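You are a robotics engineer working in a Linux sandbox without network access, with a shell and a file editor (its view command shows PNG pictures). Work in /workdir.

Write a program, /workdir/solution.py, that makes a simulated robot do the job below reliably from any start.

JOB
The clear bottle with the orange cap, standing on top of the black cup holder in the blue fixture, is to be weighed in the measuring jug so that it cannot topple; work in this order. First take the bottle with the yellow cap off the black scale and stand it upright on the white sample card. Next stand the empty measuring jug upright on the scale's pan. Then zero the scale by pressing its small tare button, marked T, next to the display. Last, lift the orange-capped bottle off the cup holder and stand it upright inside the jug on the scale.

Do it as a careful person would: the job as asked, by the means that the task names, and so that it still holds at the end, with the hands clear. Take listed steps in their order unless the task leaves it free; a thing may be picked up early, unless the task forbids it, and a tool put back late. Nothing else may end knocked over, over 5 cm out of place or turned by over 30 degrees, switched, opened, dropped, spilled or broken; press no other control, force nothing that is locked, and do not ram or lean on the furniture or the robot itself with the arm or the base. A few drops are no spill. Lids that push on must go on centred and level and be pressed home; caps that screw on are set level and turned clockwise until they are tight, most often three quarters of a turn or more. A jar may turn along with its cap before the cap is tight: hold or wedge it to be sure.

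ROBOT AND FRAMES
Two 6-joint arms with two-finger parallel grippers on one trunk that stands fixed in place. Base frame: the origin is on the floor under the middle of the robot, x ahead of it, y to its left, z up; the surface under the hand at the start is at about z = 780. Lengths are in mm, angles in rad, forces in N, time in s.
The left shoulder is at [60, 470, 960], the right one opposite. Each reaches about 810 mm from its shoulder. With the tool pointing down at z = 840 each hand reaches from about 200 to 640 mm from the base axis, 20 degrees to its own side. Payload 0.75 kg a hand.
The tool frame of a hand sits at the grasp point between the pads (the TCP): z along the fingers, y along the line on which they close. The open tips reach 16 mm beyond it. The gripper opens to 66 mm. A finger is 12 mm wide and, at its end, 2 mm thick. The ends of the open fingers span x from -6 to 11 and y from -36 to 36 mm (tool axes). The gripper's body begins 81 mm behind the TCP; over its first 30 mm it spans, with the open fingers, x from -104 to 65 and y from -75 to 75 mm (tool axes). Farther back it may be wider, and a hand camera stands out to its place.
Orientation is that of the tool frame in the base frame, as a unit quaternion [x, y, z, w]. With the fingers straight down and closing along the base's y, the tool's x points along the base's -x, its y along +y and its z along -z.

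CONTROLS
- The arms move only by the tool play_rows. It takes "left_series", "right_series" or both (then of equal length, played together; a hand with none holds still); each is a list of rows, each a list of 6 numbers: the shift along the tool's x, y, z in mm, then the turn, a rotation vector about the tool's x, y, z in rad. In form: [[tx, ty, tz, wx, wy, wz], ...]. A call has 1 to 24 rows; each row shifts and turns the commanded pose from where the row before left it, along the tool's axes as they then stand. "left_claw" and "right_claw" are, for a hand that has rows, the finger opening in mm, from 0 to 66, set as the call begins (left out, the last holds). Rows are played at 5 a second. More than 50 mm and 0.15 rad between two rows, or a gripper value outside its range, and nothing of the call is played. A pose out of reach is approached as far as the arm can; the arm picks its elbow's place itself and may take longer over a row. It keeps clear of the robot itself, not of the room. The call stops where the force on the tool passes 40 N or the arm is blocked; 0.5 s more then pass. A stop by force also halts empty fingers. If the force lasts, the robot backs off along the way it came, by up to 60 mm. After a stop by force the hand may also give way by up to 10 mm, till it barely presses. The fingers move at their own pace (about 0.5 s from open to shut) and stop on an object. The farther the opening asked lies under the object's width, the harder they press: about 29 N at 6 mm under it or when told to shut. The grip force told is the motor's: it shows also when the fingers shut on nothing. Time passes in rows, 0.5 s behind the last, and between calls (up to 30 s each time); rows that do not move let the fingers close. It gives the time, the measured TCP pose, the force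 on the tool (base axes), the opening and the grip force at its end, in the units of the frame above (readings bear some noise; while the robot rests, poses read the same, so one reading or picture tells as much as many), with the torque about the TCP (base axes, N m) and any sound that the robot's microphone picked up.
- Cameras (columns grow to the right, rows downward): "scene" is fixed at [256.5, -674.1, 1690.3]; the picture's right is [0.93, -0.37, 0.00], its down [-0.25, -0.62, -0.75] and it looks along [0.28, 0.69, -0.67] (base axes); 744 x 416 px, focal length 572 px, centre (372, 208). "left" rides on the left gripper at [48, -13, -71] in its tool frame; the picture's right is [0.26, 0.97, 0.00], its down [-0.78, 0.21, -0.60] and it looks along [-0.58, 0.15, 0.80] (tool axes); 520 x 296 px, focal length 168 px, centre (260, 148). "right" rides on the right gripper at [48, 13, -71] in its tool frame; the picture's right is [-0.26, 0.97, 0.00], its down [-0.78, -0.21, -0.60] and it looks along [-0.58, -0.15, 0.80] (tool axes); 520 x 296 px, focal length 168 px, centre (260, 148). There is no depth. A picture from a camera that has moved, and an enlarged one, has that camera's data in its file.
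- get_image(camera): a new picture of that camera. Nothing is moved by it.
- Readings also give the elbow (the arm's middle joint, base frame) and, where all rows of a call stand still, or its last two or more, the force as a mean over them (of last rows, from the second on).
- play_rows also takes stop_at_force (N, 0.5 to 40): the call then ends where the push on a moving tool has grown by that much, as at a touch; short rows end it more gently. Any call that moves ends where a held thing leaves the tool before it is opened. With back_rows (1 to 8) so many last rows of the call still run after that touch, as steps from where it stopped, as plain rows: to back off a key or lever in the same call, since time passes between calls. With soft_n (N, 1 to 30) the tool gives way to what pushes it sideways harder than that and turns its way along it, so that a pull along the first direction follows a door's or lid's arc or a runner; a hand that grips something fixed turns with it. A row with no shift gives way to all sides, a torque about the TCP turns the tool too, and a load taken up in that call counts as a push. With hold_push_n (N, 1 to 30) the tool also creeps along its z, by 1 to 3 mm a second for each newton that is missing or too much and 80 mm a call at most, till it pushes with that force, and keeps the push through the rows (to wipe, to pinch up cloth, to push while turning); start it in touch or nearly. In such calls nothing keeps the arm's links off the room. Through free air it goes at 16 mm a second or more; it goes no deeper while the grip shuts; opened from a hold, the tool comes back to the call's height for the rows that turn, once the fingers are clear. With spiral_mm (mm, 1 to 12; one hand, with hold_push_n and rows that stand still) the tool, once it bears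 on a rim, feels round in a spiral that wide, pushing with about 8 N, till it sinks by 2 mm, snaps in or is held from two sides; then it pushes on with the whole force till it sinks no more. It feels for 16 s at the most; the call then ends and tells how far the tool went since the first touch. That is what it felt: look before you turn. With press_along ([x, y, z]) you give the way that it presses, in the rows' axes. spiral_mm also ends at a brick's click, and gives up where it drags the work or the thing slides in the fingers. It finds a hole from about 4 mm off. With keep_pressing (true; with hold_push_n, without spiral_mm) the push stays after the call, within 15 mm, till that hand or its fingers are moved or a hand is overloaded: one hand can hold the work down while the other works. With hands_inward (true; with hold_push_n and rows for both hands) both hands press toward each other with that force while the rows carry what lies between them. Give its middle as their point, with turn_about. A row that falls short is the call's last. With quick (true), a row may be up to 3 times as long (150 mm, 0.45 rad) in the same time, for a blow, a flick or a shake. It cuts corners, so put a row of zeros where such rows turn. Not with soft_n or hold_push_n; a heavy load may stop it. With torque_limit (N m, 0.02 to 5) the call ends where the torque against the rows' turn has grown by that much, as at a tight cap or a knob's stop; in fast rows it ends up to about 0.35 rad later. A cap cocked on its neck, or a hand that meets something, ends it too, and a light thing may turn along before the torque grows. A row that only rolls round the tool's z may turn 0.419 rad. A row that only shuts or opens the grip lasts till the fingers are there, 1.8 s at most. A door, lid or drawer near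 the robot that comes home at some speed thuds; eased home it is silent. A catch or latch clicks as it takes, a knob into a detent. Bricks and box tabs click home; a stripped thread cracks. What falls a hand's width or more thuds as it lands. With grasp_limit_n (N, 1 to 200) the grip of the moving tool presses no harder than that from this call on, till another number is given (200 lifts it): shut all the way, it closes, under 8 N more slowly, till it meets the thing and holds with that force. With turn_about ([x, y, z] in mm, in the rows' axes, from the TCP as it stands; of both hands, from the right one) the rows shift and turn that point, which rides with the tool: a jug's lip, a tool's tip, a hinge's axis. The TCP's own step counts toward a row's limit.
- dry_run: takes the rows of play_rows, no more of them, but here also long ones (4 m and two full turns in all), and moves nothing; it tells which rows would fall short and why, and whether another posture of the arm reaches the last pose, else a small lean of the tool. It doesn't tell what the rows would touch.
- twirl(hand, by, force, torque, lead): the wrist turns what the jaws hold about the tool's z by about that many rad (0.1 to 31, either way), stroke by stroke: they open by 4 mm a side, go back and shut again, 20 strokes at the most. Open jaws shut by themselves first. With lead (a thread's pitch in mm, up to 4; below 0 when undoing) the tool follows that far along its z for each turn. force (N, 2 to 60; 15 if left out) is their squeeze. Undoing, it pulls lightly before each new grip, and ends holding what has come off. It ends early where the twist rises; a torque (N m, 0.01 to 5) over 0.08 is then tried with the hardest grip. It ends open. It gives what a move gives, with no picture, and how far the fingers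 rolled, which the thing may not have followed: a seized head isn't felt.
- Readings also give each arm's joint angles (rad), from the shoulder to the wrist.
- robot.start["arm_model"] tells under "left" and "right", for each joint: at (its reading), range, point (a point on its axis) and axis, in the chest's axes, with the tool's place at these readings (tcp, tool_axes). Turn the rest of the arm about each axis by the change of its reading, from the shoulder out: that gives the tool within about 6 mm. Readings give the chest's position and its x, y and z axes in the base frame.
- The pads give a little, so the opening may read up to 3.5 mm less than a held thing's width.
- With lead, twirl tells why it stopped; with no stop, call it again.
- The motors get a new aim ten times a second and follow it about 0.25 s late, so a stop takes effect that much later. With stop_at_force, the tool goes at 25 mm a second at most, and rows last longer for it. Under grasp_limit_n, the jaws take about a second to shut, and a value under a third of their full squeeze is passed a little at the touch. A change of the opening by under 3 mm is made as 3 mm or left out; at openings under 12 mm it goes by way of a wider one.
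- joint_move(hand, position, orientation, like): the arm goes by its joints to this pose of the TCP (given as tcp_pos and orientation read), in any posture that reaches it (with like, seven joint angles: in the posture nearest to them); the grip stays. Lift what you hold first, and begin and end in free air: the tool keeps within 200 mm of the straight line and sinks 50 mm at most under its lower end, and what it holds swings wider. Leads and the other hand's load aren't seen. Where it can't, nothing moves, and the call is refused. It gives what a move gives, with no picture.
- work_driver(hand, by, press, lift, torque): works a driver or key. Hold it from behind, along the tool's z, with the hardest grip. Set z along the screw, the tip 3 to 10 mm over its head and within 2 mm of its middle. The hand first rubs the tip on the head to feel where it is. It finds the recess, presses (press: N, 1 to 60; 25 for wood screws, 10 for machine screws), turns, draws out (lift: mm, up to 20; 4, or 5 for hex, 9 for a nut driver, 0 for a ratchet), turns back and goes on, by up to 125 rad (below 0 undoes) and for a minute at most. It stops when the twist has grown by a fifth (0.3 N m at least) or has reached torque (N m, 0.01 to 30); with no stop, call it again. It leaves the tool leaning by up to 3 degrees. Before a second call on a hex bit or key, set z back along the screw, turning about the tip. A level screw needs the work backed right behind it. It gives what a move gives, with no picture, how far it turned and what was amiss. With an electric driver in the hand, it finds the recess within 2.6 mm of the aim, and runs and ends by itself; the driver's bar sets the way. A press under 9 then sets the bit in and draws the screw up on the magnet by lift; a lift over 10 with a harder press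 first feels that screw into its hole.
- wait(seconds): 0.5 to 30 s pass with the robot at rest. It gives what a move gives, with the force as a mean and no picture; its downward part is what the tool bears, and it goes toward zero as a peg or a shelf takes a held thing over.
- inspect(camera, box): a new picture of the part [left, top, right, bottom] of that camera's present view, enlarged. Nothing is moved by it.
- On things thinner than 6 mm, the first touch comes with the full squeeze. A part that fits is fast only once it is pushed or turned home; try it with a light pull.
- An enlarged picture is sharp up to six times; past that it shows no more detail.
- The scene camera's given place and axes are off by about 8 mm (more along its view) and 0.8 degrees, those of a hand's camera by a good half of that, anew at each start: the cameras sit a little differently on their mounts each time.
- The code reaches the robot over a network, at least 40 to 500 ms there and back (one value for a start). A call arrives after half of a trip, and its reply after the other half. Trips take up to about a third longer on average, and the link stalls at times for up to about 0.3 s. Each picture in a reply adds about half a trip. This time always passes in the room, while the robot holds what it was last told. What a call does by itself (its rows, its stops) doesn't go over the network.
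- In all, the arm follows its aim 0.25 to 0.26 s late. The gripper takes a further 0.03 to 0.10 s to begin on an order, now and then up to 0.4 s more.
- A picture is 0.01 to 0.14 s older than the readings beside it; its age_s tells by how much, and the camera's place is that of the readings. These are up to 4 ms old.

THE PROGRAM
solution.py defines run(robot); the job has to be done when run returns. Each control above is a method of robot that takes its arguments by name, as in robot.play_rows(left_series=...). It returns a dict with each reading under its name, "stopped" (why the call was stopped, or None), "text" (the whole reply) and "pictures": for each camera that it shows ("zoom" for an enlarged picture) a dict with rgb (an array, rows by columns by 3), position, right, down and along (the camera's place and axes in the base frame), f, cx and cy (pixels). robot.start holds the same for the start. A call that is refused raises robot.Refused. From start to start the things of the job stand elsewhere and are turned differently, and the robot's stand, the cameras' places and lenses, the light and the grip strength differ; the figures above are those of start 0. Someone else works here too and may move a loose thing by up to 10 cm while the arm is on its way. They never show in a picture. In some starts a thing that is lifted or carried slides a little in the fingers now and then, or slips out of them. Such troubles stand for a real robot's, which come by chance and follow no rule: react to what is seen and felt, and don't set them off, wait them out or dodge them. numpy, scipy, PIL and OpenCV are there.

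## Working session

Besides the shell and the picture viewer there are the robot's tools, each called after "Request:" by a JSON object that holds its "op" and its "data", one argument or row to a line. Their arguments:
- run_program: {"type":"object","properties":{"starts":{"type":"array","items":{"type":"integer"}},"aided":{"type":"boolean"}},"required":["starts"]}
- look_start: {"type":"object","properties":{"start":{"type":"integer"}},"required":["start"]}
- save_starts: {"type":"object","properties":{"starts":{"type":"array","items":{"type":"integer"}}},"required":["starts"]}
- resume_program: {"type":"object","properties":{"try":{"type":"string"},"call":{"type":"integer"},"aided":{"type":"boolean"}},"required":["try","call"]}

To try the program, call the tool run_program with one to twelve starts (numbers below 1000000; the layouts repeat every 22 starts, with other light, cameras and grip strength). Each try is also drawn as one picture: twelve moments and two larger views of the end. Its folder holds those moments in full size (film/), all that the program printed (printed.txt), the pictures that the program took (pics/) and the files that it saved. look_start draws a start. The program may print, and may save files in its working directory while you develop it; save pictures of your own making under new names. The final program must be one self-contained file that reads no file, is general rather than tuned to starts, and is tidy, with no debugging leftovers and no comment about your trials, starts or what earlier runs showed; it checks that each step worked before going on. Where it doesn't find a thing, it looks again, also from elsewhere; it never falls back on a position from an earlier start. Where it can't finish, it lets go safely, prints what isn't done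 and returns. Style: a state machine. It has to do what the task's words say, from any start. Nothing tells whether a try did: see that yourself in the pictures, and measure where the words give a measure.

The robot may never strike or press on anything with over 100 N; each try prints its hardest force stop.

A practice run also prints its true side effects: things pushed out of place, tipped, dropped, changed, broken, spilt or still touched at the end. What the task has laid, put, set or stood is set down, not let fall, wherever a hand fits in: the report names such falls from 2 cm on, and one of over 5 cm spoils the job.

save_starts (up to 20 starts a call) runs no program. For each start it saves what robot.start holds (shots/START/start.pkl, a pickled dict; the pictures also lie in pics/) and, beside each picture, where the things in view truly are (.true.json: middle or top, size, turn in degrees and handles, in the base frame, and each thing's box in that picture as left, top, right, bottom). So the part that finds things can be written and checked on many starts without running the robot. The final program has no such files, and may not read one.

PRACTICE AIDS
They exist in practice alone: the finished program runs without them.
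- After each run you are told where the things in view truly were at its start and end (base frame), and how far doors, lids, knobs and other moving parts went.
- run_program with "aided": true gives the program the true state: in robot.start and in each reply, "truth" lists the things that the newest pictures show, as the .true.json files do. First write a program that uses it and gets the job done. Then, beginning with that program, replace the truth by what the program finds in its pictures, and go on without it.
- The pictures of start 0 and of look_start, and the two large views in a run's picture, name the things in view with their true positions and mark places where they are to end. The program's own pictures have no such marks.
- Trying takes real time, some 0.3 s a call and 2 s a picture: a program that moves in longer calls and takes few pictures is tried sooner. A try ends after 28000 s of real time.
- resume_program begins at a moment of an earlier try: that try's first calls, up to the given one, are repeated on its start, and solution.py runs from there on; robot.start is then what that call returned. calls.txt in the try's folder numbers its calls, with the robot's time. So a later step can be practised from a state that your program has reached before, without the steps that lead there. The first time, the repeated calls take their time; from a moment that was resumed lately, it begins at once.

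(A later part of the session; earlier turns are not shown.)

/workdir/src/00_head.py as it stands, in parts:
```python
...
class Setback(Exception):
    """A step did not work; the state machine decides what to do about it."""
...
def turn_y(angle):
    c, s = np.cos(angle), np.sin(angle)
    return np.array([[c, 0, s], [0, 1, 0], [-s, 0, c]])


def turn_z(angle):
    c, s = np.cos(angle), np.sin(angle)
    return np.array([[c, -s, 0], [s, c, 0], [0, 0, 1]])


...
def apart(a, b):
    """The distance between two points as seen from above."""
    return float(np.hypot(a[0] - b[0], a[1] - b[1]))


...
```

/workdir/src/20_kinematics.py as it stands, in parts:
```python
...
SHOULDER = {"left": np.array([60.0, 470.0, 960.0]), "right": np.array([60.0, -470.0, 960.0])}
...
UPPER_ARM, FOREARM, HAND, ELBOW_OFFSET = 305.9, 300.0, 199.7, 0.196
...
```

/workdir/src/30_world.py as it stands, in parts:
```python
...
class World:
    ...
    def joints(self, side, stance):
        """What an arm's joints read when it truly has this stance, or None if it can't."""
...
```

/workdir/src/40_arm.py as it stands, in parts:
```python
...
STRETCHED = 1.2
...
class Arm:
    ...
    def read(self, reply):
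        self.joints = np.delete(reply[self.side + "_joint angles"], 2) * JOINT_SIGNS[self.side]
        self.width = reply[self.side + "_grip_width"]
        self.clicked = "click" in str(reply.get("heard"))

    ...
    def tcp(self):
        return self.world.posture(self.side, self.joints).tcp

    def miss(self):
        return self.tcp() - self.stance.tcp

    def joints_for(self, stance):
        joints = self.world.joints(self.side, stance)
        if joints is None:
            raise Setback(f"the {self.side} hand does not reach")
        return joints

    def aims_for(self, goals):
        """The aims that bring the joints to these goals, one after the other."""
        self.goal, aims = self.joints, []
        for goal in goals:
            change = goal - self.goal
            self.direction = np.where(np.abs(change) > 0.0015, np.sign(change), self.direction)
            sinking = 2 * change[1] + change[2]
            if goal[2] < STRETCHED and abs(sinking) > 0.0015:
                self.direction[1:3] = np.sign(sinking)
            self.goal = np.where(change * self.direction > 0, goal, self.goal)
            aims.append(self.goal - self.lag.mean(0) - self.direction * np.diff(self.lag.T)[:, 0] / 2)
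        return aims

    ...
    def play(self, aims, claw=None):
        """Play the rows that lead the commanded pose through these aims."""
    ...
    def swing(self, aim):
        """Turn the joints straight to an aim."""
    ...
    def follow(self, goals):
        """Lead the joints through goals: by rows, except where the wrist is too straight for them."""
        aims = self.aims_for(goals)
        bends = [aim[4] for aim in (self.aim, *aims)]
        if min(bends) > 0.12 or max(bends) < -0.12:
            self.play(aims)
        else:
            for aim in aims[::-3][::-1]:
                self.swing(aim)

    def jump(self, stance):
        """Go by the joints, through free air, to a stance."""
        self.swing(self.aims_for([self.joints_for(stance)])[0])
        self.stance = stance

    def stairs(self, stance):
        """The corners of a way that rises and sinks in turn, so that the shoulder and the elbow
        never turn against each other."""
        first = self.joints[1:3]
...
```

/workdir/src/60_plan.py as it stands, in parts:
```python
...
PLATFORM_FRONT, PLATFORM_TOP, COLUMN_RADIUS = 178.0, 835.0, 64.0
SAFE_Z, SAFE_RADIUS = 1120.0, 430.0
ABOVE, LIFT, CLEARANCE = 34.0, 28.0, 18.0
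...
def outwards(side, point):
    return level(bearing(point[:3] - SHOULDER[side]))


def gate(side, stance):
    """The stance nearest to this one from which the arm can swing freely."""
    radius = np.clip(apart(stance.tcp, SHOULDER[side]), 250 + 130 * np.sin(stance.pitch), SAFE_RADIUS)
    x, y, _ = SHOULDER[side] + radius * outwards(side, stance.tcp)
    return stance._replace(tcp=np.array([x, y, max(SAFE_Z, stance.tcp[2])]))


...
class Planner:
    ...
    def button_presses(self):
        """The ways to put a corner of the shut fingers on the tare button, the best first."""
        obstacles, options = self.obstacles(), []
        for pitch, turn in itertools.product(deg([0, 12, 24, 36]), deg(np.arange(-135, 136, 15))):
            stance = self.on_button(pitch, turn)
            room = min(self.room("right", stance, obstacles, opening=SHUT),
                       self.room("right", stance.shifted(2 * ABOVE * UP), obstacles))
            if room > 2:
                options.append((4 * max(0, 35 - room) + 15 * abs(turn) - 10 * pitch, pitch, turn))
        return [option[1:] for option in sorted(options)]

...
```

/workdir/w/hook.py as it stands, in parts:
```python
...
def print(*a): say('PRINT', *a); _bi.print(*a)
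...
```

```bash
cd /workdir; cat src/70_job.py; cat w/hook.py; cat w/rep.py; cat w/build.sh
```

```text
# ----------------------------------------------------------------------------------- the job

class State(Enum):
    """The states of the job; each is handled by the method of its name."""

    SURVEY = auto()
    CALIBRATE = auto()
    CHOOSE = auto()
    SEARCH = auto()
    APPROACH = auto()
    PICK_UP = auto()
    CARRY = auto()
    PUT_DOWN = auto()
    TARE = auto()
    REVIEW = auto()
    RECOVER = auto()
    GIVE_UP = auto()
    DONE = auto()


Step = namedtuple("Step", "words kind")
CLEAR_SCALE = Step("stand the yellow-capped bottle on the card", YELLOW)
PLACE_JUG = Step("stand the jug on the scale", JUG)
ZERO_SCALE = Step("zero the scale", None)
PLACE_BOTTLE = Step("stand the orange-capped bottle in the jug", ORANGE)
STEPS = (CLEAR_SCALE, PLACE_JUG, ZERO_SCALE, PLACE_BOTTLE)
VISITS_ALLOWED = {State.CHOOSE: 14, State.RECOVER: 12, State.SEARCH: 4}


class Job:
    """The state machine. Each state does one thing, checks it and names the next state."""

    def __init__(self, robot):
        self.robot, self.world = robot, World()
        self.eyes, self.planner = Eyes(robot, self.world), Planner(self.world)
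        self.arms = {side: Arm(robot, self.world, side) for side in SIDES}
        self.parked, self.unseen, self.visits = set(), set(), Counter()
        self.step = self.grip = self.stopover = None
        self.holding = self.tared = False

    def run(self):
        state = State.SURVEY
        while state is not State.DONE:
            self.visits[state, self.step] += 1
            if self.visits[state, self.step] > VISITS_ALLOWED.get(state, 8):
                state = State.GIVE_UP
            state = self.attempt(getattr(self, state.name.lower())) or State.RECOVER

    def attempt(self, action):
        """Do something; if that fails, say why and give None."""
        try:
            return action()
        except (Setback, self.robot.Refused) as why:
            print(f"Setback in {action.__name__.replace('_', ' ')}: {why}")
            return None

    # What is done and what comes next.

    def stands_at(self, kind, point, within):
        return kind in self.world and apart(self.world[kind], point) < within

    def is_done(self, step):
        world = self.world
        filled = (JUG in world and self.stands_at(ORANGE, world[JUG], 30)
                  and world[ORANGE][2] < HOLDER_Z)
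        if step is CLEAR_SCALE:
            return CARD in world and self.stands_at(YELLOW, world[CARD], 14)
        if step is PLACE_JUG:
            return (SCALE in world and self.stands_at(JUG, world.pan(), 30 if filled else 14)
                    and (filled or self.planner.handle_misfit(world[JUG][3]) < deg(28)))
        return self.tared if step is ZERO_SCALE else filled

    def next_step(self):
        return next((step for step in STEPS if not self.is_done(step)), None)

    def destination(self):
        """Where the thing of the present step is to stand next, as the room now is."""
        if self.stopover is not None:
            return self.stopover
        if self.step is CLEAR_SCALE:
            return standing(YELLOW, self.world[CARD], CARD_Z)
        if self.step is PLACE_JUG:
            return standing(JUG, self.world.pan(), PAN_Z)
        return standing(ORANGE, self.world[JUG], PAN_Z + JUG_FLOOR)

    # The states.

    def survey(self):
        """Clear the scene camera's view and find the things."""
        for choice in range(3):
            self.park(choice)
            if len(self.eyes.look()) == len(KINDS):
                break
        return State.CALIBRATE

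    def calibrate(self):
        """Let each hand look at the things from several sides, to learn where it truly is."""
        for side in SIDES:
            self.eyes.take(self.work_with(side))
            for pitch, z in ((deg(15), 1180), (deg(50), 1130), (0.0, 1130)):
                self.look_from(side, self.best_lookout(side, pitch, z))
        return State.CHOOSE

    def choose(self):
        """Take up the first step that is not done, and plan how to hold its thing."""
        if any(kind not in self.world for kind in KINDS):
            return State.SEARCH
        if self.planner.fixture is None:
            self.planner.fixture = self.world[ORANGE]
        if any(self.world.seen_by(side) < 4 for side in SIDES):
            return State.CALIBRATE
        self.step, self.stopover = self.next_step(), None
        if self.step is None:
            return State.REVIEW
        if self.step is not CLEAR_SCALE and self.is_done(PLACE_BOTTLE):
            return State.GIVE_UP
        if self.step is ZERO_SCALE:
            return State.TARE
        for self.stopover in [None, *self.planner.stopovers(self.step.kind)[:12]]:
            self.grip = self.planner.transfer(self.step.kind, self.destination())
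            if self.grip:
                return State.APPROACH
        raise Setback(f"no hand can bring {self.step.kind.name} to its place")

    def search(self):
        """Look for what is missing, with the arms elsewhere and then with the hands' cameras."""
        visit = self.visits[State.SEARCH, self.step]
        self.park(visit % 3)
        self.eyes.look()
        for side, heading in itertools.product(SIDES, (30, 55, 5)):
            if any(kind not in self.world for kind in KINDS):
                self.work_with(side)
                self.look_from(side, in_front(side, deg(heading), 250 + 40 * visit, SAFE_Z + 50))
        return State.CHOOSE

    def approach(self):
        """Bring the hand near the thing and see whether the planned hold still suits."""
        kind, planned = self.grip.kind, self.grip
        arm = self.work_with(planned.side)
        self.go_to(arm, self.planner.hover(arm.side, planned.stance))
        if kind not in self.eyes.look(arm) and kind not in self.unseen:
            self.unseen.add(kind)
            self.world.forget(kind)
            raise Setback(f"{kind.name} is not seen where it was")
        self.unseen.discard(kind)
        self.grip = self.planner.regrip(planned)
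        suits = (planned.stance.distance(self.grip.stance) < 15 and self.next_step() is self.step
                 and self.planner.set_downs(self.grip, self.destination())
                 and (kind is not JUG or self.planner.on_plain_wall(self.grip, deg(8))))
        return State.PICK_UP if suits else State.CHOOSE

    def pick_up(self):
        """Lower the open fingers round the cap or over the wall, and shut them."""
        arm, grip = self.arms[self.grip.side], self.grip
        arm.settle(self.planner.raised(arm.side, grip.stance, ABOVE), pace=10, within=4)
        self.eyes.look(kinds=[grip.kind])
        if self.planner.regrip(grip).stance.distance(grip.stance) > 5:
            arm.glide(self.planner.hover(arm.side, grip.stance), pace=10)
            return State.CHOOSE
        arm.glide(self.planner.raised(arm.side, grip.stance, 12), pace=8)
        arm.settle(grip.stance, pace=6, within=2.5)
        self.holding = True
        self.world.forget(grip.kind)
        self.tared = self.tared and grip.kind is not JUG
        arm.claw(SHUT)
        self.check_grip()
        return State.CARRY

    def carry(self):
        """Take the held thing to over its place, and see that the place is still there."""
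        point = self.destination()
        ends = self.planner.set_downs(self.grip, point)
        if not ends:
            return self.put_back()
        self.bring_over(ends[0][1])
        self.eyes.look(kinds=[kind for kind in KINDS if kind is not self.grip.kind])
        if self.next_step() is not self.step:
            return self.put_back()
        return State.PUT_DOWN if apart(point, self.destination()) < 8 else State.CARRY

    def put_down(self):
        """Lower the held thing until it stands, let go, draw back and look at it."""
        arm, grip = self.arms[self.grip.side], self.grip
        end = self.planner.holding(grip, self.destination(), arm.stance.turn)
        if grip.kind is ORANGE and self.stopover is None:
            self.enter_jug(arm, end)
        self.set_down(end)
        if grip.kind not in self.eyes.look(arm):
            self.world.forget(grip.kind)
        return State.CHOOSE

    def tare(self):
        """Press the button with the shut fingers and read the display."""
        presses, failures = self.planner.button_presses(), self.visits[State.TARE, self.step] - 1
        if not presses:
            raise Setback("the tare button cannot be reached")
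        press = presses[failures // 2 % len(presses)]
        arm = self.work_with("right")
        planned = self.planner.on_button(*press)
        self.go_to(arm, planned.shifted(2 * ABOVE * UP))
        self.eyes.look(arm)
        stance = self.planner.on_button(*press)
        if self.next_step() is not ZERO_SCALE or planned.distance(stance) > 15:
            return State.CHOOSE
        arm.claw(SHUT)
        arm.glide(stance.shifted(26 * UP), pace=12)
        arm.settle(stance.shifted(10 * UP), pace=8, within=1.5)
        arm.touch_down(30, step=2, till_click=failures % 2 == 0)
        arm.relax()
        arm.glide(stance.shifted(2 * ABOVE * UP), pace=12)
        self.look_from("right", vantage("right", self.world[SCALE]))
        self.tared = self.eyes.reads_zero(arm)
        if not self.tared:
            raise Setback("the display does not show zero")
        return State.CHOOSE

    def review(self):
        """With the hands clear, see that everything still stands."""
        self.park()
        unseen = {YELLOW, JUG, ORANGE} - self.eyes.look()
        for side, kind in itertools.product(SIDES, (YELLOW, ORANGE, JUG)):
            if kind in unseen:
                self.work_with(side)
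                unseen -= self.look_from(side, vantage(side, self.world[kind]))
        for kind in unseen - {JUG}:
            self.world.forget(kind)
        if self.next_step():
            return State.CHOOSE
        self.park(sides=[side for side in SIDES if side not in self.parked])
        print("The job is done.")
        return State.DONE

    def recover(self):
        """Go on with what is still held; otherwise get the hands clear and look afresh."""
        if self.holding and self.has_grip():
            return State.CARRY
        self.clear_hands()
        self.eyes.look()
        return State.CHOOSE

    def give_up(self):
        """Stand down what is held, draw back and tell what is left."""
        for action in (self.put_back, self.stand_below):
            if self.holding and self.has_grip():
                self.attempt(action)
        self.attempt(self.clear_hands)
        for step in STEPS:
            if not self.is_done(step):
                print("Not done:", step.words)
        return State.DONE

    # Moving the empty hands.

    def withdraw(self, arm):
        """Bring a hand up to where it can swing freely."""
        if arm.stance and gate(arm.side, arm.stance).distance(arm.stance) > 25:
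            arm.glide(gate(arm.side, arm.stance), pace=30)

    def go_to(self, arm, stance):
        """Bring an empty hand, by way of free air, to a stance near the things."""
        if not arm.stance or arm.stance.distance(stance) > 25:
            self.withdraw(arm)
            arm.jump(gate(arm.side, stance))
        if arm.width < OPEN - 2:
            arm.claw(OPEN)
        arm.settle(stance, pace=25, within=5)

    def park(self, choice=0, sides=SIDES):
        eye = self.robot.start["pictures"]["scene"]["position"]
        for side in sorted(sides, key=lambda side: side in self.parked):
            self.withdraw(self.arms[side])
            self.arms[side].jump(self.planner.parks(side, eye)[2 * choice])
            self.parked.add(side)

    def work_with(self, side):
        """Get the other arm out of the way."""
        self.park(sides=[other for other in SIDES if other != side and other not in self.parked])
        self.parked.discard(side)
        return self.arms[side]

    def clear_hands(self):
        """Open what is shut on nothing, rise from among the things and park."""
        for arm in self.arms.values():
            if self.holding and arm.side == self.grip.side:
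                self.holding = False
                arm.loosen()
            if arm.stance and gate(arm.side, arm.stance).distance(arm.stance) > 25:
                arm.glide(self.planner.raised(arm.side, arm.stance, ABOVE), pace=10)
        self.park()

    def best_lookout(self, side, pitch, z):
        """The stance of this pitch and height from which a hand's camera shows most things."""
        obstacles = self.planner.obstacles()
        stances = [in_front(side, heading, radius + 120 * np.sin(pitch), z, pitch)
                   for heading in deg(np.arange(0, 71, 10)) for radius in (240, 300, 360, 420)]
        return max((stance for stance in stances if self.planner.room(side, stance, obstacles) > 60
                    and self.world.joints(side, stance)[2] > STRETCHED),
                   key=lambda stance: self.eyes.worth(side, stance))

    def look_from(self, side, stance):
        arm = self.arms[side]
        self.withdraw(arm)
        arm.jump(stance)
        arm.claw(OPEN)
        return self.eyes.look(arm)

    # Moving what is held.

    def has_grip(self):
        low, high = (0.8, 9) if self.grip.kind is JUG else (28, 47)
        return low < self.arms[self.grip.side].width < high

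    def check_grip(self):
        if not self.has_grip():
            raise Setback(f"{self.grip.kind.name} is not in the fingers")

    def bring_over(self, end):
        """Carry the held thing to over where a stance would stand it."""
        arm = self.arms[self.grip.side]
        way = self.planner.route(self.grip, arm.stance, end)
        if not way:
            raise Setback(f"there is no way for {self.grip.kind.name}")
        for stance in way:
            arm.settle(stance, pace=18 if arm.stance.distance(stance) > 70 else 8, within=7)
            self.check_grip()

    def enter_jug(self, arm, end):
        """Lower the bottle past the jug's rim, and stop if it comes to bear on that."""
        arm.settle(end.shifted((JUG_HEIGHT + LIFT) * UP), pace=12, within=3)
        for height in (JUG_HEIGHT + 4, JUG_HEIGHT - 10, JUG_HEIGHT - 30, 70):
            arm.glide(end.shifted(height * UP), pace=9, learning=False)
            self.check_grip()
            if arm.miss()[2] > 7:
                raise Setback("the bottle does not go into the jug")
            arm.learn()

    def set_down(self, end):
        """Lower the held thing from just over a stance until it stands, and leave it."""
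        arm = self.arms[self.grip.side]
        arm.settle(self.planner.raised(arm.side, end, LIFT - 4), pace=8, within=3)
        arm.glide(end.shifted(14 * UP), pace=5, learning=False)
        self.check_grip()
        self.release(30)

    def release(self, depth):
        """Feel for the ground under the held thing, open the fingers and draw back."""
        arm, grip = self.arms[self.grip.side], self.grip
        arm.touch_down(depth, step=3)
        arm.relax()
        pose = self.planner.carried(grip, arm.stance)
        pose[2] = min((ground + grip.kind.height for ground in self.eyes.grounds(grip.kind, pose)),
                      key=lambda z: abs(z - pose[2]))
        self.holding = False
        self.world.put(grip.kind, pose)
        arm.loosen()
        for stance in self.planner.way_in(arm.side, arm.stance)[2:0:-1]:
            arm.glide(stance, pace=10)

    def put_back(self):
        """Stand the held thing where it was taken from."""
        self.bring_over(self.grip.stance)
        self.set_down(self.grip.stance)
        return State.CHOOSE

    def stand_below(self):
        """Stand the held thing on whatever lies under it."""
        self.release(self.arms[self.grip.side].tcp()[2] - TABLE_Z)


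def run(robot):
    Job(robot).run()


# DEV HOOK
import pickle as _pk, time as _time, traceback as _tb, builtins as _bi
np.set_printoptions(precision=1, suppress=True, linewidth=220)
_S = dict(t=0, truth={}, n=0, pic=0)
def say(*a): open('log.txt', 'a').write(' '.join(str(x) for x in a) + '\n')
def print(*a): say('PRINT', *a); _bi.print(*a)
_N = {YELLOW: 'Y', ORANGE: 'O', JUG: 'J', CARD: 'C', SCALE: 'S'}
_TN = {'spare bottle with the yellow cap': 'Y', 'plastic bottle': 'O', 'measuring jug': 'J', 'test card': 'C', 'bench scale pan': 'S'}
class _Proxy:
    def __init__(s, r): s.r = r; s.start = r.start; s.Refused = r.Refused
    def __getattr__(s, n):
        def f(**k):
            _S['n'] += 1
            o = getattr(s.r, n)(**k)
            _S['t'] = o.get('time', _S['t'])
            if o.get('stopped') or any('out of reach' in x for x in o): say('  STOPPED', n, o.get('stopped'), [(x, o[x]) for x in o if 'out of reach' in x], [(o[h + '_joint angles'], o[h + '_force'], o[h + '_grip_width']) for h in SIDES if h == k.get('hand') or h + '_series' in k])
            for h in SIDES:
                if h == k.get('hand') or h + '_series' in k: _S['F'] = max(_S.get('F', 0), np.linalg.norm(o[h + '_force']))
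            for x in o:
                if 'sound' in x or 'hear' in x: say('  SOUND', _S['t'], x, o[x])
            for t in o.get('truth', []):
                if t['name'] in _TN and (t['name'] != 'test card' or 'top' in t):
                    k = _TN[t['name']]; v = np.r_[t.get('centre', t.get('top')), t.get('yaw', 0), t.get('tilt', 0), t.get('foot_top_z', [0])[0]]
                    if k not in _S['truth'] or abs(v - _S['truth'][k]).max() > 1.5:
                        _S['truth'][k] = v; say('      truth', k, v.tolist(), {a: b for a, b in t.items() if a not in ('name', 'centre', 'top', 'yaw', 'tilt', 'foot_top_z', 'size', 'box', 'handles')} or '')
            return o
        return f
def _wrap(cls, name, after=None, before=None):
    old = getattr(cls, name)
    def new(s, *a, **k):
        if before: before(s, *a, **k)
        r = old(s, *a, **k)
        if after: after(s, r, *a, **k)
        return r
    new.__name__ = name; setattr(cls, name, new)
def _st(s): return f'{s.tcp.round().tolist()} p{np.degrees(s.pitch):.0f} t{np.degrees(s.turn):.0f}'
for _n in ('survey', 'calibrate', 'search', 'approach', 'pick_up', 'carry', 'put_down', 'tare', 'review', 'recover', 'give_up', 'put_back'):
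    _wrap(Job, _n, before=lambda s, n=_n: say(f'== {n} {_N.get(s.step and s.step.kind, "-")} t={_S["t"]:.0f} call={_S["n"]} cpu={_time.process_time():.0f}', 'stopover' if s.stopover is not None else ''))
_wrap(Job, 'release', before=lambda s, *a: say(f' - release t={_S["t"]:.0f} call={_S["n"]}'))
_wrap(Arm, 'glide', after=lambda s, r, st, *a, **k: say('   glide', s.side[0], _st(st), 'miss', s.miss(), 'w', s.width, 'c', _S['n'], 'q3', round(s.joints[2], 2), 'F', round(_S.pop('F', 0))))
_wrap(Arm, 'touch_down', after=lambda s, r, *a, **k: say('   touch', s.side[0], _st(s.stance), 'miss', s.miss(), 'w', s.width, 'c', _S['n'], 'F', round(_S.pop('F', 0))))
_wrap(Arm, 'jump', after=lambda s, r, st: say('   jump', s.side[0], _st(st), 'miss', s.miss()))
_wrap(Arm, 'claw', after=lambda s, r, o: say('   claw', o, s.width, 'miss', s.miss()))
_wrap(Arm, 'relax', after=lambda s, r: say('   relax', _st(s.stance), 'miss', s.miss()))
_wrap(World, 'put', after=lambda s, r, k, p: say('    put', _N[k], p * [1, 1, 1, 57.3]))
def _best(s, r, view, fits):
    top = sorted(fits, key=lambda f: -f[1])[:1]
    if top: _S.setdefault('b', []).append(f'{_N[s]}{"h" if view.size[0] < 600 else "z" if view.f > 620 else "s"}{"+" if r is not None else "-"}{top[0][1]:.2f}/{s.shown(view, top[0][0]):.1f}')
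_wrap(Kind, 'best', after=_best)
def _look(s, r, arm=None, kinds=None):
    w = s.world
    m = w.misfits(np.r_[w.errors / DOUBT, w.spots.ravel()])[:3 * len(w.sightings)].reshape(-1, 3)
    names = {v: _N[k] for k, v in w.spot_of.items()}
    say('  look', arm and arm.side, 'c', _S['n'], 'seen', ''.join(_N[k] for k in KINDS if k in r), ' '.join(_S.pop('b', [])))
    say('    new', ' '.join(f'{g.camera.name[0]}{names.get(g.spot, "?")}{x.round(1).tolist()}' for g, x in list(zip(w.sightings, m))[_S.get('ns', 0):]), 'rms', m.std(0).round(2).tolist())
    _S['ns'] = len(w.sightings)
    say('    at', ' '.join(f'{_N[k]}{(w[k] * [1, 1, 1, 57.3]).round().astype(int).tolist()}' for k in KINDS if k in w))
    if arm: e = w.errors[ERRORS_OF[arm.side]]; say('    err', e[:3], np.degrees(e[3:]), 'mount', s.mount_shift.get(arm.side), round(s.mount_score[arm.side], 2))
    _pk.dump((w.errors, w.spots, w.heights, [(tuple(g.camera), *g[1:]) for g in w.sightings]), open('world.pkl', 'wb'))
_wrap(Eyes, 'look', after=_look)
def _take(s, r, arm=None, box=None):
    v = r[1]
    _pk.dump(dict(jpg=cv2.imencode('.png', v.rgb)[1], free=cv2.imencode('.png', v.free.astype('u1'))[1], f=v.f, centre=v.centre, place=v.place, axes=v.axes, things={_N[k]: s.world[k] for k in KINDS if k in s.world}, truth=dict(_S['truth'])), open(f'v{_S["n"]:03d}_{r[0].name}{"_z" if box else ""}.pkl', 'wb'))
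_wrap(Eyes, 'take', after=_take)
_ink = reads_zero
def reads_zero(ink):
    cv2.imwrite(f'ink{_S["n"]:03d}.png', ink.astype('u1') * 255); r = _ink(ink); say('  zero?', r); return r
_run = run
def run(robot):
    try: _run(_Proxy(robot))
    except Exception: print(_tb.format_exc())
    say('end t', _S['t'], 'calls', _S['n'], 'cpu', _time.process_time())
import sys,re,glob,ast,numpy as np
for d in sorted(sum((glob.glob(f'/workdir/runs/{a}*') for a in sys.argv[1:]),[])):
    T={};held=None;st='';out=[];ph='';tilt={};F=0
    for l in open(d+'/log.txt'):
        if l.startswith('=='): w=l.split();ph=w[1];st=w[2];out.append({'approach':'ap'+st+'@'+w[4][5:],'pick_up':'pk','carry':'ca','put_down':'pd'}.get(ph,ph+'@'+w[4][5:])+('*' if 'stopover' in l else ''))
        elif l.startswith(' - '): ph=l.split()[1]
        elif l.startswith('PRINT'): out.append('"'+l[6:110].strip()+'"')
        elif 'SOUND' in l: out.append('<'+l.split(None,3)[3].strip()[:20]+'>')
        elif l.startswith('end'): w=l.split();out.append(f't{float(w[2]):.0f} n{w[4]} cpu{float(w[6]):.0f} Fmax{F}')
        elif l.startswith(('   glide','   touch')): F=max(F,int(l.split()[-1]))
        elif l.startswith('      truth'):
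            k=l.split()[1];v=np.array(ast.literal_eval(l[l.index('['):l.index(']')+1]))
            mine=st==k and ph in('carry','put_down','put_back','release')
            if k in T and not mine and (np.abs(v-T[k])[:3].max()>6) : out.append(f'MOVED {k} in {ph} {(v-T[k])[:5].round().astype(int).tolist()}')
            if v[4]>4 and v[4]>tilt.get(k,0)+3: tilt[k]=v[4];out.append(f'TILT {k} {v[4]:.0f} in {ph}')
            T[k]=v
    e=''
    try:
        j=T['J'][:2]-14.5*np.array([np.cos(np.radians(T['J'][3])),np.sin(np.radians(T['J'][3]))])
        e=f"Y{np.hypot(*(T['Y']-T['C'])[:2]):.0f} J{np.hypot(*(j-T['S'][:2])):.0f} O{np.hypot(*(j-T['O'][:2])):.0f}"
    except KeyError: pass
    print(d.split('/')[-1],e,' '.join(out[2:]))
#!/bin/sh
cd /workdir; cat src/*.py > solution.py; [ "$1" = dev ] && cat w/hook.py >> solution.py; python3 -c "import ast;ast.parse(open('solution.py').read())" && wc -l solution.py
```

```bash
cd /workdir; grep -n "jump" runs/015_start17/log.txt | cut -c1-120 | head -40; grep -n -B12 -A6 "\-174" runs/015_start17/log.txt | cut -c1-200 | head -60; sed -n 90,98p runs/015_start17/calls.txt | cut -c1-300
```

```text
7:   jump l [214.0, 654.0, 1120.0] p0 t0 miss [-0.3  0.1  1.2]
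8:   jump r [278.0, -571.0, 1120.0] p0 t0 miss [0.2 0.6 1.6]
18:   jump l [173.0, 159.0, 1180.0] p15 t0 miss [ 0.4 -1.2  2.6]
24:   jump l [174.0, 158.0, 1130.0] p50 t0 miss [0.2 1.1 3. ]
30:   jump l [183.0, 132.0, 1130.0] p0 t0 miss [ 0.3 -0.1  0.7]
36:   jump l [214.0, 654.0, 1120.0] p0 t0 miss [ 1.  -0.1  1.5]
37:   jump r [226.0, -183.0, 1180.0] p15 t0 miss [1.  0.4 2.6]
43:   jump r [564.0, -381.0, 1130.0] p50 t0 miss [-0.4 -0.4 -0.9]
50:   jump r [210.0, -210.0, 1130.0] p0 t0 miss [1.1 0.3 2.1]
57:   jump r [399.0, -315.0, 1120.0] p70 t0 miss [-0.2 -0.2  3.8]
118:   jump r [316.0, -124.0, 1120.0] p0 t-30 miss [-174.3 -223.9 -202.7]
134:   jump r [357.0, -159.0, 1120.0] p0 t-15 miss [-4.3 -4.1 -7.5]
186:   jump r [361.0, -344.0, 1120.0] p36 t30 miss [-0.5 -0.1  4.3]
202:   jump r [269.0, -333.0, 1120.0] p0 t0 miss [ 0.8  1.1 -0.3]
210:   jump r [480.0, -377.0, 1236.0] p90 t0 miss [ 2.9 -0.1 -8.4]
288:   jump r [278.0, -571.0, 1120.0] p0 t0 miss [1.1 3.5 0.8]
289:   jump l [214.0, 654.0, 1120.0] p0 t0 miss [-0.6 -0.1  1.4]
106-      truth Y [569.0, 74.0, 878.0, -68.0, 0.0, 782.0] 
107-   claw 42.5 42.3 miss [0.6 0.4 2.2]
108-   claw 47.5 47.4 miss [0.6 0.4 2.2]
109-   claw 66.0 66.0 miss [0.5 0.5 2.4]
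110-   glide r [557.0, 55.0, 1003.0] p70 t0 miss [ 3.2  0.9 11.7] w 66.0 c 81 q3 1.03 F 26
111-   glide r [521.0, 17.0, 1022.0] p70 t0 miss [0.3 0.2 2.3] w 66.0 c 86 q3 1.36 F 24
112-  look right c 89 seen SJYO Cs-1.72/1.0 Ys+2.11/1.0 Yz+1.41/1.0 Yh+1.29/1.0
113-    new sY[0.1, 0.1, -0.1] rY[-0.2, 0.1, -0.1] rms [0.48, 0.25, 0.43]
114-    at S[290, -315, 798, 1] C[566, 67, 782, 298] J[299, -57, 925, 186] Y[566, 71, 965, 0] O[764, -312, 1199, 0]
115-    err [-3.8 -3.5 -0.3] [ 0.2 -0.1  0.   0.5 -1.7 -1.1  0.  -0.  -0. ] mount [ 4.2 -2.4 -1.7] 2.42
116-== approach J t=116 call=89 cpu=29 
117-   glide r [355.0, -158.0, 1120.0] p70 t0 miss [-1.2 -5.1  8.5] w 66.0 c 93 q3 2.16 F 22
118:   jump r [316.0, -124.0, 1120.0] p0 t-30 miss [-174.3 -223.9 -202.7]
119-   glide r [326.0, -111.0, 1001.0] p0 t-30 miss [-0.2 -2.2 -0.9] w 66.0 c 96 q3 1.37 F 6
120-  look right c 98 seen CJYO Ss-0.90/1.0 Cs-1.72/1.0 Sh-1.33/0.6 Ch+1.48/1.0 Jh+0.90/0.5 Yh+1.30/1.0
121-    new rC[0.2, 0.4, -0.1] rJ[0.2, 0.5, 0.2] rY[-0.1, 0.0, -0.7] rms [0.46, 0.26, 0.44]
122-    at S[292, -315, 798, 1] C[569, 68, 782, 298] J[301, -56, 925, 3] Y[568, 72, 965, 0] O[766, -312, 1199, 0]
123-    err [-4.4 -4.6  0.1] [ 0.2 -0.   0.1  0.3 -2.  -1.3  0.1 -0.  -0. ] mount [ 4.2 -2.4 -1.7] 2.42
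124-== pick_up J t=133 call=98 cpu=32 
125:      truth J [350.0, -65.0, 852.0, -174.0, 0.0, 780.0] 
126-   glide r [326.0, -108.0, 946.0] p0 t-30 miss [1.7 0.8 0.4] w 66.0 c 99 q3 1.46 F 7
127-    put J [364.  -66.4 925.2 187.5]
128-  look None c 101 seen J Js+2.11/1.0 Jz+1.38/1.0
129-    new sJ[-0.0, 0.0, -0.0] rms [0.45, 0.25, 0.43]
130-    at S[292, -315, 798, 1] C[569, 68, 782, 298] J[364, -66, 925, 188] Y[568, 72, 965, 0] O[766, -312, 1199, 0]
131-   glide r [328.0, -111.0, 1001.0] p0 t-30 miss [-1.2  2.9 -2. ] w 66.0 c 102 q3 1.34 F 8
90 120.3 s joint_move
91 121.5 s joint_move
92 122.9 s joint_move
93 123.9 s joint_move
94 126.7 s joint_move
95 130.7 s play_rows
96 133.2 s play_rows
97 133.3 s get_image
98 134.4 s get_image
```

```bash
cd /workdir; python3 w/rep.py 015; grep -n -B8 -A8 "PRINT Setback" runs/015_start20/log.txt | cut -c1-200 | head -60
```

```text
015_start17 Y4 J1 O8 apY@36 pk ca pd apJ@89 pk MOVED J in pick_up [63, -11, 0, 3, 0] apJ@102 pk ca pd tare@138 <click> apO@165 pk ca pd review@228 "The job is done." t345 n232 cpu55 Fmax29
015_start20 Y8 J6 O3 apY@35 pk ca pd apJ@79 pk ca pd tare@128 "Setback in tare: it found no way there; nothing moved" recover@148 tare@155 "Setback in tare: it found no way there; nothing moved" recover@170 tare@177 <click> apO@203 pk ca pd review@272 "The job is done." t478 n277 cpu58 Fmax33
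015_start21 Y2 J1 O1 apY@36 pk ca pd apJ@76 pk ca pd tare@117 <click> apO@144 pk ca pd review@206 "The job is done." t296 n210 cpu45 Fmax29
179-  look right c 139 seen SCJYO Ss+1.49/1.0 Sz+1.26/1.0 Sh+1.28/0.9 Ch-0.86/0.0 Jh-0.79/0.0 Yh-0.26/0.0
180-    new rS[0.3, 0.1, -0.6] rms [0.37, 0.32, 0.28]
181-    at S[211, -178, 798, 0] C[659, 115, 782, 174] J[314, -184, 943, 125] Y[657, 121, 966, 0] O[780, -343, 1200, 0]
182-    err [ 2.1 -0.7  1.2] [-0.1  0.1  0.2  1.6 -1.1 -2.6  0.  -0.  -0. ] mount [ 2.  -0.3  3.4] 2.31
183-   claw 0.0 0.0 miss [ 1.4 -2.  -0.4]
184-   glide r [211.0, -233.0, 844.0] p24 t0 miss [-1.4  0.6  0.3] w 0.0 c 141 q3 2.63 F 9
185-   glide r [211.0, -233.0, 828.0] p24 t0 miss [-1.4  0.6 -0.5] w 0.0 c 142 q3 2.64 F 9
186-   glide r [211.0, -233.0, 828.0] p24 t0 miss [-0.2  0.5  0.9] w 0.0 c 143 q3 2.65 F 14
187:PRINT Setback in tare: it found no way there; nothing moved
188-== recover - t=266 call=148 cpu=39 
189-   glide r [211.0, -233.0, 854.0] p24 t0 miss [2.5 1.2 1.1] w 0.0 c 150 q3 2.61 F 13
190-   glide r [222.0, -214.0, 1120.0] p24 t0 miss [ 0.3 -0.9 -1.9] w 0.0 c 152 q3 1.87 F 13
191-   jump r [278.0, -571.0, 1120.0] p0 t0 miss [1.3 1.2 0.6]
192-   jump l [278.0, 571.0, 1120.0] p0 t0 miss [-1.9  1.1  4.9]
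193-  look None c 155 seen SCJYO 
194-    new  rms [0.37, 0.32, 0.28]
195-    at S[211, -178, 798, 0] C[659, 115, 782, 174] J[314, -184, 943, 125] Y[657, 121, 966, 0] O[780, -343, 1200, 0]
--
199-   glide r [211.0, -233.0, 886.0] p24 t0 miss [0.1 1.2 1.1] w 66.0 c 159 q3 2.57 F 13
200-  look right c 162 seen SCJYO Ss+1.50/1.0 Sz-1.17/1.0 Ss-0.63/1.0 Sh+1.26/0.9 Ch-0.59/0.0 Jh-0.81/0.0 Yh-0.23/1.0
201-    new rS[0.2, 0.0, -0.5] rms [0.37, 0.32, 0.28]
202-    at S[210, -178, 798, 0] C[659, 116, 782, 174] J[313, -184, 943, 125] Y[657, 121, 966, 0] O[780, -343, 1200, 0]
203-    err [ 2.1 -0.8  1.7] [-0.1  0.1  0.2  1.6 -1.2 -2.5  0.  -0.  -0. ] mount [ 2.  -0.3  3.4] 2.31
204-   claw 0.0 0.0 miss [-0.6 -0.  -0.5]
205-   glide r [210.0, -233.0, 844.0] p24 t0 miss [ 0.9 -0.2 -1.1] w 0.0 c 164 q3 2.63 F 9
206-   glide r [210.0, -233.0, 828.0] p24 t0 miss [ 0.4 -0.8  0.8] w 0.0 c 165 q3 2.64 F 9
207:PRINT Setback in tare: it found no way there; nothing moved
208-== recover - t=307 call=170 cpu=43 
209-   glide r [210.0, -233.0, 854.0] p24 t0 miss [2.5 1.  1.2] w 0.0 c 172 q3 2.61 F 13
210-   glide r [222.0, -214.0, 1120.0] p24 t0 miss [-1.9 -0.4 -1.7] w 0.0 c 174 q3 1.87 F 12
211-   jump r [278.0, -571.0, 1120.0] p0 t0 miss [ 1.1 -0.7  0.3]
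212-   jump l [278.0, 571.0, 1120.0] p0 t0 miss [-1.5  0.2  1.9]
213-  look None c 177 seen SCJYO 
214-    new  rms [0.37, 0.32, 0.28]
215-    at S[210, -178, 798, 0] C[659, 116, 782, 174] J[313, -184, 943, 125] Y[657, 121, 966, 0] O[780, -343, 1200, 0]
```

```bash
cd /workdir; ls runs/015_start17 | grep -v '^v' ; cat w/exp_head.py | head -40; cat > solution.py <<'E'
def run(robot):
    s = robot.start
    print({k: v for k, v in s.items() if k not in ("pictures", "truth", "arm_model") and not k.startswith("left")})
    r = robot.wait(seconds=2)
    print(r["right_tcp_pos"], r["right_joint angles"])
E
```

```text
calls.txt
film
film.png
ink165.png
log.txt
pics
printed.txt
solution.py
world.pkl

np.set_printoptions(precision=2, suppress=True, linewidth=200)
def show(tag, r, side='right'):
    q=np.delete(r[side+'_joint angles'],2)
    print(tag, 't',r['time'], 'tcp',np.round(r[side+'_tcp_pos']), 'F',np.round(r[side+'_force']), 'q',q, 'STOP' if r.get('stopped') else '', [k for k in r if 'reach' in k])
    return q
def jm(robot, q, side='right'):
    p=forward(side,np.array(q))
    return robot.joint_move(hand=side,position=p.tcp.tolist(),orientation=Rotation.from_matrix(p.axes).as_quat().tolist(),like=np.insert(np.array(q)*JOINT_SIGNS[side],2,0.).tolist())
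def rows(robot,a,b,n,side='right',**k):
    ps=[forward(side,q) for q in np.linspace(a,b,n+1)]
    R=[[*map(float,(b.tcp-a.tcp)@a.axes),*map(float,Rotation.from_matrix(a.axes.T@b.axes).as_rotvec())] for a,b in zip(ps,ps[1:])]
    return robot.play_rows(**{side+'_series':R},**k)
```

Request:
{"op": "resume_program", "data": {
  "try": "015_start17",
  "call": 94
}}

```text
start 17: the program ran to its end; ended at 129 s after 1 calls; force stops 0; side effects: none; picture: runs/016_start17/film.png
truly, at the start (base frame, mm): spare bottle with the yellow cap middle [398.0, -312.0, 893.0], turned -90.0 degrees; test card top [571.0, 70.0, 782.0], turned 114.0 degrees; measuring jug middle [287.0, -54.0, 852.0], turned -177.0 degrees; bench scale pan top [398.0, -312.0, 798.0], turned -90.0 degrees; bench scale tare button middle [294.0, -367.0, 799.0], slid to -0.0 (shut 0.0, open 2.0); plastic bottle middle [768.0, -314.0, 1111.0], turned 102.0 degrees; jug top [302.0, -53.0, 784.0], turned -177.0 degrees; bottle cap middle [398.0, -312.0, 983.0], turned -90.0 degrees; bottle cap middle [650.0, 378.0, 1000.0], turned -60.0 degrees; sample bottle two middle [610.0, 498.0, 875.0], turned -98.0 degrees
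truly, at the end (base frame, mm): spare bottle with the yellow cap middle [570.0, 74.0, 878.0], turned -68.0 degrees; test card top [571.0, 70.0, 782.0], turned 114.0 degrees; measuring jug middle [287.0, -54.0, 852.0], turned -177.0 degrees; bench scale pan top [398.0, -312.0, 798.0], turned -90.0 degrees; plastic bottle middle [768.0, -314.0, 1111.0], turned 102.0 degrees; bench scale middle [380.0, -312.0, 789.0], turned -90.0 degrees; hex key middle [520.0, -510.0, 782.0], turned -70.0 degrees
truly, parts that move: bench scale tare button slides from 0 (shut) to 2 (open) mm: -0 at the start, -0 to -0 on the way, -0 at the end; front hold-down finger turns from 0 (shut) to 80 (open) degrees: 0 at the start, 0 to 0 on the way, 0 at the end; clamp lever turns from 0 (shut) to 75 (open) degrees: 0 at the start, 0 to 0 on the way, 0 at the end; black star knob turns from 0 (shut) to 270 (open) degrees: 0 at the start, 0 to 0 on the way, 0 at the end; rear hold-down finger turns from 0 (shut) to 80 (open) degrees: -0 at the start, -0 to -0 on the way, -0 at the end
{'stopped': None, 'text': 'time: 126.7\nleft_tcp_pos: [201.3, 660.3, 1125.5]\nleft_orientation: [-0.424, 0.905, 0.042, -0.007]\nleft_force: [1.3, 0.5, 0.7]\nleft_torque: [-0.03, -0.02, 0.01]\nleft_grip_width: 66.0\nleft_grasp_force: 0.1\nleft_joint angles: [-0.862, -0.394, 0.0, 1.749, -0.084, 1.768, -0.003]\nleft_elbow: [21.0, 424.1, 1260.0]\nright_tcp_pos: [145.9, -347.9, 922.7]\nright_orientation: [-0.146, 0.821, -0.346, -0.43]\nright_force: [-2.6, -3.7, 3.0]\nright_torque: [0.25, -0.31, 0.09]\nright_grip_width: 66.0\nright_grasp_force: 0.1\nright_joint angles: [0.901, 0.283, 0.0, 2.166, 0.045, 1.862, 0.532]\nright_elbow: [147.9, -359.9, 1231.0]\nchest position: [0.0, -0.1, 959.9]\nchest axes: [[1.0, 0.0,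 0.0], [0.0, 1.0, 0.0], [0.0, 0.0, 1.0]]', 'time': 126.7, 'right_tcp_pos': [145.9, -347.9, 922.7], 'right_orientation': [-0.146, 0.821, -0.346, -0.43], 'right_force': [-2.6, -3.7, 3.0], 'right_torque': [0.25, -0.31, 0.09], 'right_grip_width': 66.0, 'right_grasp_force': 0.1, 'right_joint angles': [0.901, 0.283, 0.0, 2.166, 0.045, 1.862, 0.532], 'right_elbow': [147.9, -359.9, 1231.0], 'chest position': [0.0, -0.1, 959.9], 'chest axes': [[1.0, 0.0, 0.0], [0.0, 1.0, 0.0], [0.0, 0.0, 1.0]]}
[145.8, -348.0, 922.9] [0.901, 0.284, 0.0, 2.166, 0.045, 1.866, 0.532]
```

```bash
cd /workdir; python3 - <<'E'
import re
def sub(path, old, new):
    s=open(path).read(); assert s.count(old)==1,(path,old,s.count(old)); open(path,'w').write(s.replace(old,new))
sub('src/40_arm.py','''            sinking = 2 * change[1] + change[2]
            if goal[2] < STRETCHED and abs(sinking) > 0.0015:
                self.direction[1:3] = np.sign(sinking)
''','''            sinking = 2 * change[1] + change[2]
            hardly_opposed = (np.sign(sinking) * change[1:3]).min() > -0.04
            if goal[2] < STRETCHED and abs(sinking) > 0.0015 and hardly_opposed:
                self.direction[1:3] = np.sign(sinking)
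''')
sub('src/40_arm.py','''            self.play(aims)
        else:
            for aim in aims[::-3][::-1]:
                self.swing(aim)
''','''            self.play(aims)
            return
        for aim in aims[::-3][::-1]:
            try:
                self.swing(aim)
            except self.robot.Refused:
                self.play([aim])
''')
sub('src/40_arm.py','''        self.swing(self.aims_for([self.joints_for(stance)])[0])
        self.stance = stance
''','''        self.swing(self.aims_for([self.joints_for(stance)])[0])
        self.stance = stance
        if np.linalg.norm(self.miss()) > 30:
            self.stance = None
            raise Setback(f"the {self.side} hand did not arrive")
''')
sub('src/60_plan.py','''    radius = np.clip(apart(stance.tcp, SHOULDER[side]), 250 + 130 * np.sin(stance.pitch), SAFE_RADIUS)
    x, y, _ = SHOULDER[side] + radius * outwards(side, stance.tcp)
    return stance._replace(tcp=np.array([x, y, max(SAFE_Z, stance.tcp[2])]))
''','''    z = max(SAFE_Z, stance.tcp[2])
    ahead, aside, below = HAND * (turn_z(stance.turn) @ turn_y(np.pi - stance.pitch))[:, 2]
    easy = ahead + np.sqrt(max(EASY_REACH ** 2 - aside ** 2 - (z - below - SHOULDER[side][2]) ** 2, 0))
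    radius = max(min(apart(stance.tcp, SHOULDER[side]), SAFE_RADIUS, easy), 250 + 0.65 * ahead)
    x, y, _ = SHOULDER[side] + radius * outwards(side, stance.tcp)
    return stance._replace(tcp=np.array([x, y, z]))
''')
sub('src/60_plan.py','SAFE_Z, SAFE_RADIUS = 1120.0, 430.0','SAFE_Z, SAFE_RADIUS, EASY_REACH = 1120.0, 430.0, 520.0')
sub('src/60_plan.py','''                options.append((4 * max(0, 35 - room) + 15 * abs(turn) - 10 * pitch, pitch, turn))
''','''                straight = max(0, 0.2 - abs(self.world.joints("right", stance)[4]))
                cost = 4 * max(0, 35 - room) + 300 * straight + 15 * abs(turn) - 10 * pitch
                options.append((cost, pitch, turn))
''')
E
w/build.sh dev; cat w/t5.py | head -40; timeout 550 python3 w/t5.py 2>&1 | cut -c1-220 | tail -24
```

```text
1663 solution.py
exec(open('/workdir/w/dev.py').read())
for i in range(22):
    s,T=shot(i);W=World();P=Planner(W);t=time.time()
    for n,k in dict(yellow=YELLOW,orange=ORANGE,card=CARD,jug=JUG,scale=SCALE).items(): W.put(k,T[n])
    P.fixture=T['orange'];out=[]
    for k,pt in ((YELLOW,np.r_[T['card'][:2],CARD_Z+YELLOW.height]),(JUG,np.r_[W.pan()[:2],PAN_Z+JUG.height]),(ORANGE,np.r_[W.pan()[:2],802+ORANGE.height])):
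        if k is ORANGE:
            b=P.button_presses();st=b and P.on_button(*b[0])
            out.append('btn '+(f'{np.degrees(b[0]).round()} room{P.room("right",st,P.obstacles(),opening=0):.0f} way{P.room_along("right",[gate("right",st),st.shifted(70*UP)],P.obstacles()):.0f}' if b else 'NONE'))
        g=P.transfer(k,pt)
        if g is None: out.append('NONE');W.put(k,np.r_[pt,0]);continue
        c,e=P.set_downs(g,pt)[0];r=P.route(g,g.stance,e)
        out.append(f'{g.side[0]} p{np.degrees(g.stance.pitch):.0f}'+(f' t{np.degrees(g.stance.turn):.0f}>{np.degrees(e.turn):.0f}' if k is JUG else '')+f' c{c:.0f}'+(f' n{len(r)} z{P.carried(g,r[0])[2]-k.height:.0f} rm{P.room_along(g.side,r,P.obstacles(k),g):.0f}' if r else ''))
        W.put(k,P.carried(g,e))
    print(i,' | '.join(out),round(time.time()-t,1))
0 l p30 c36 n2 z826 rm112 | l p15 t-45>0 c18 n2 z826 rm118 | btn [36.  0.] room31 way34 | r p90 c63 n2 z1065 rm37 0.7
1 l p60 c52 n2 z826 rm62 | l p30 t0>0 c36 n2 z826 rm119 | btn [36.  0.] room31 way38 | r p84 c59 n2 z1065 rm37 0.8
2 l p70 c49 n2 z826 rm45 | r p42 t0>-60 c56 n2 z826 rm103 | btn [36. 30.] room31 way29 | r p90 c63 n2 z1065 rm37 1.2
3 l p70 c49 n2 z826 rm45 | r p30 t-45>-15 c30 n2 z826 rm69 | btn [36.  0.] room27 way43 | r p90 c63 n2 z1065 rm37 1.3
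4 l p45 c43 n2 z826 rm85 | l p30 t-30>30 c39 n2 z826 rm124 | btn [36.  0.] room31 way38 | r p90 c63 n2 z1065 rm37 1.0
5 l p78 c54 n2 z965 rm40 | r p30 t45>45 c36 n2 z826 rm62 | btn [36. 30.] room31 way28 | r p84 c59 n2 z1065 rm37 1.2
6 l p30 c21 n2 z826 rm84 | l p15 t15>0 c13 n2 z826 rm80 | btn [36.  0.] room31 way34 | r p90 c63 n2 z1065 rm37 1.1
7 l p45 c31 n2 z826 rm62 | l p30 t0>30 c46 n2 z826 rm70 | btn [36. 30.] room11 way17 | r p90 c63 n2 z1065 rm37 0.8
8 l p60 c42 n3 z826 rm62 | l p42 t15>-15 c41 n2 z826 rm46 | btn [36.  0.] room31 way40 | r p90 c63 n2 z1065 rm37 0.7
9 l p45 c40 n2 z826 rm88 | l p0 t0>-30 c15 n2 z826 rm80 | btn [36.  0.] room31 way33 | r p90 c63 n2 z1065 rm37 0.5
10 r p60 c146 n2 z880 rm12 | r p0 t-15>-75 c30 n2 z826 rm22 | btn [36. 30.] room31 way19 | r p78 c69 n2 z1065 rm37 0.9
11 l p45 c31 n2 z826 rm88 | l p30 t30>-30 c39 n2 z826 rm30 | btn [36.  0.] room31 way38 | r p90 c63 n2 z1065 rm37 0.6
12 l p60 c42 n2 z826 rm62 | r p30 t0>-30 c40 n2 z826 rm115 | btn [36.  0.] room28 way42 | r p90 c63 n2 z1065 rm37 0.8
13 l p45 c35 n2 z826 rm88 | l p15 t-60>30 c43 n2 z826 rm95 | btn [36.  0.] room31 way36 | r p90 c63 n2 z1065 rm37 0.6
14 l p45 c31 n2 z826 rm34 | l p30 t30>-30 c46 n2 z826 rm108 | btn [36.  0.] room31 way39 | r p90 c63 n2 z1065 rm37 0.5
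15 l p45 c31 n2 z826 rm74 | l p30 t-30>30 c49 n2 z826 rm105 | btn [36.  0.] room31 way39 | r p90 c63 n2 z1065 rm37 0.5
16 l p30 c31 n2 z826 rm51 | l p0 t0>-30 c13 n2 z826 rm101 | btn [36.  0.] room31 way33 | r p90 c63 n2 z1065 rm37 0.7
17 r p70 c58 n2 z826 rm60 | r p0 t-30>-60 c21 n2 z826 rm21 | btn [36. 30.] room31 way20 | r p90 c63 n2 z1065 rm37 1.7
18 l p78 c54 n3 z826 rm31 | r p15 t-15>-75 c41 n2 z826 rm65 | btn [36. 30.] room31 way28 | r p90 c63 n2 z1065 rm37 1.2
19 r p45 c89 n2 z826 rm43 | r p15 t45>15 c20 n2 z826 rm91 | btn [36. 30.] room31 way22 | r p90 c63 n2 z1065 rm37 1.2
20 l p60 c42 n2 z826 rm62 | l p42 t60>-15 c62 n2 z826 rm66 | btn [ 24. -60.] room3 way35 | r p90 c137 n2 z1065 rm37 1.1
21 l p30 c21 n2 z826 rm112 | l p30 t0>0 c21 n2 z826 rm81 | btn [36.  0.] room31 way36 | r p90 c63 n2 z1065 rm37 0.9
```

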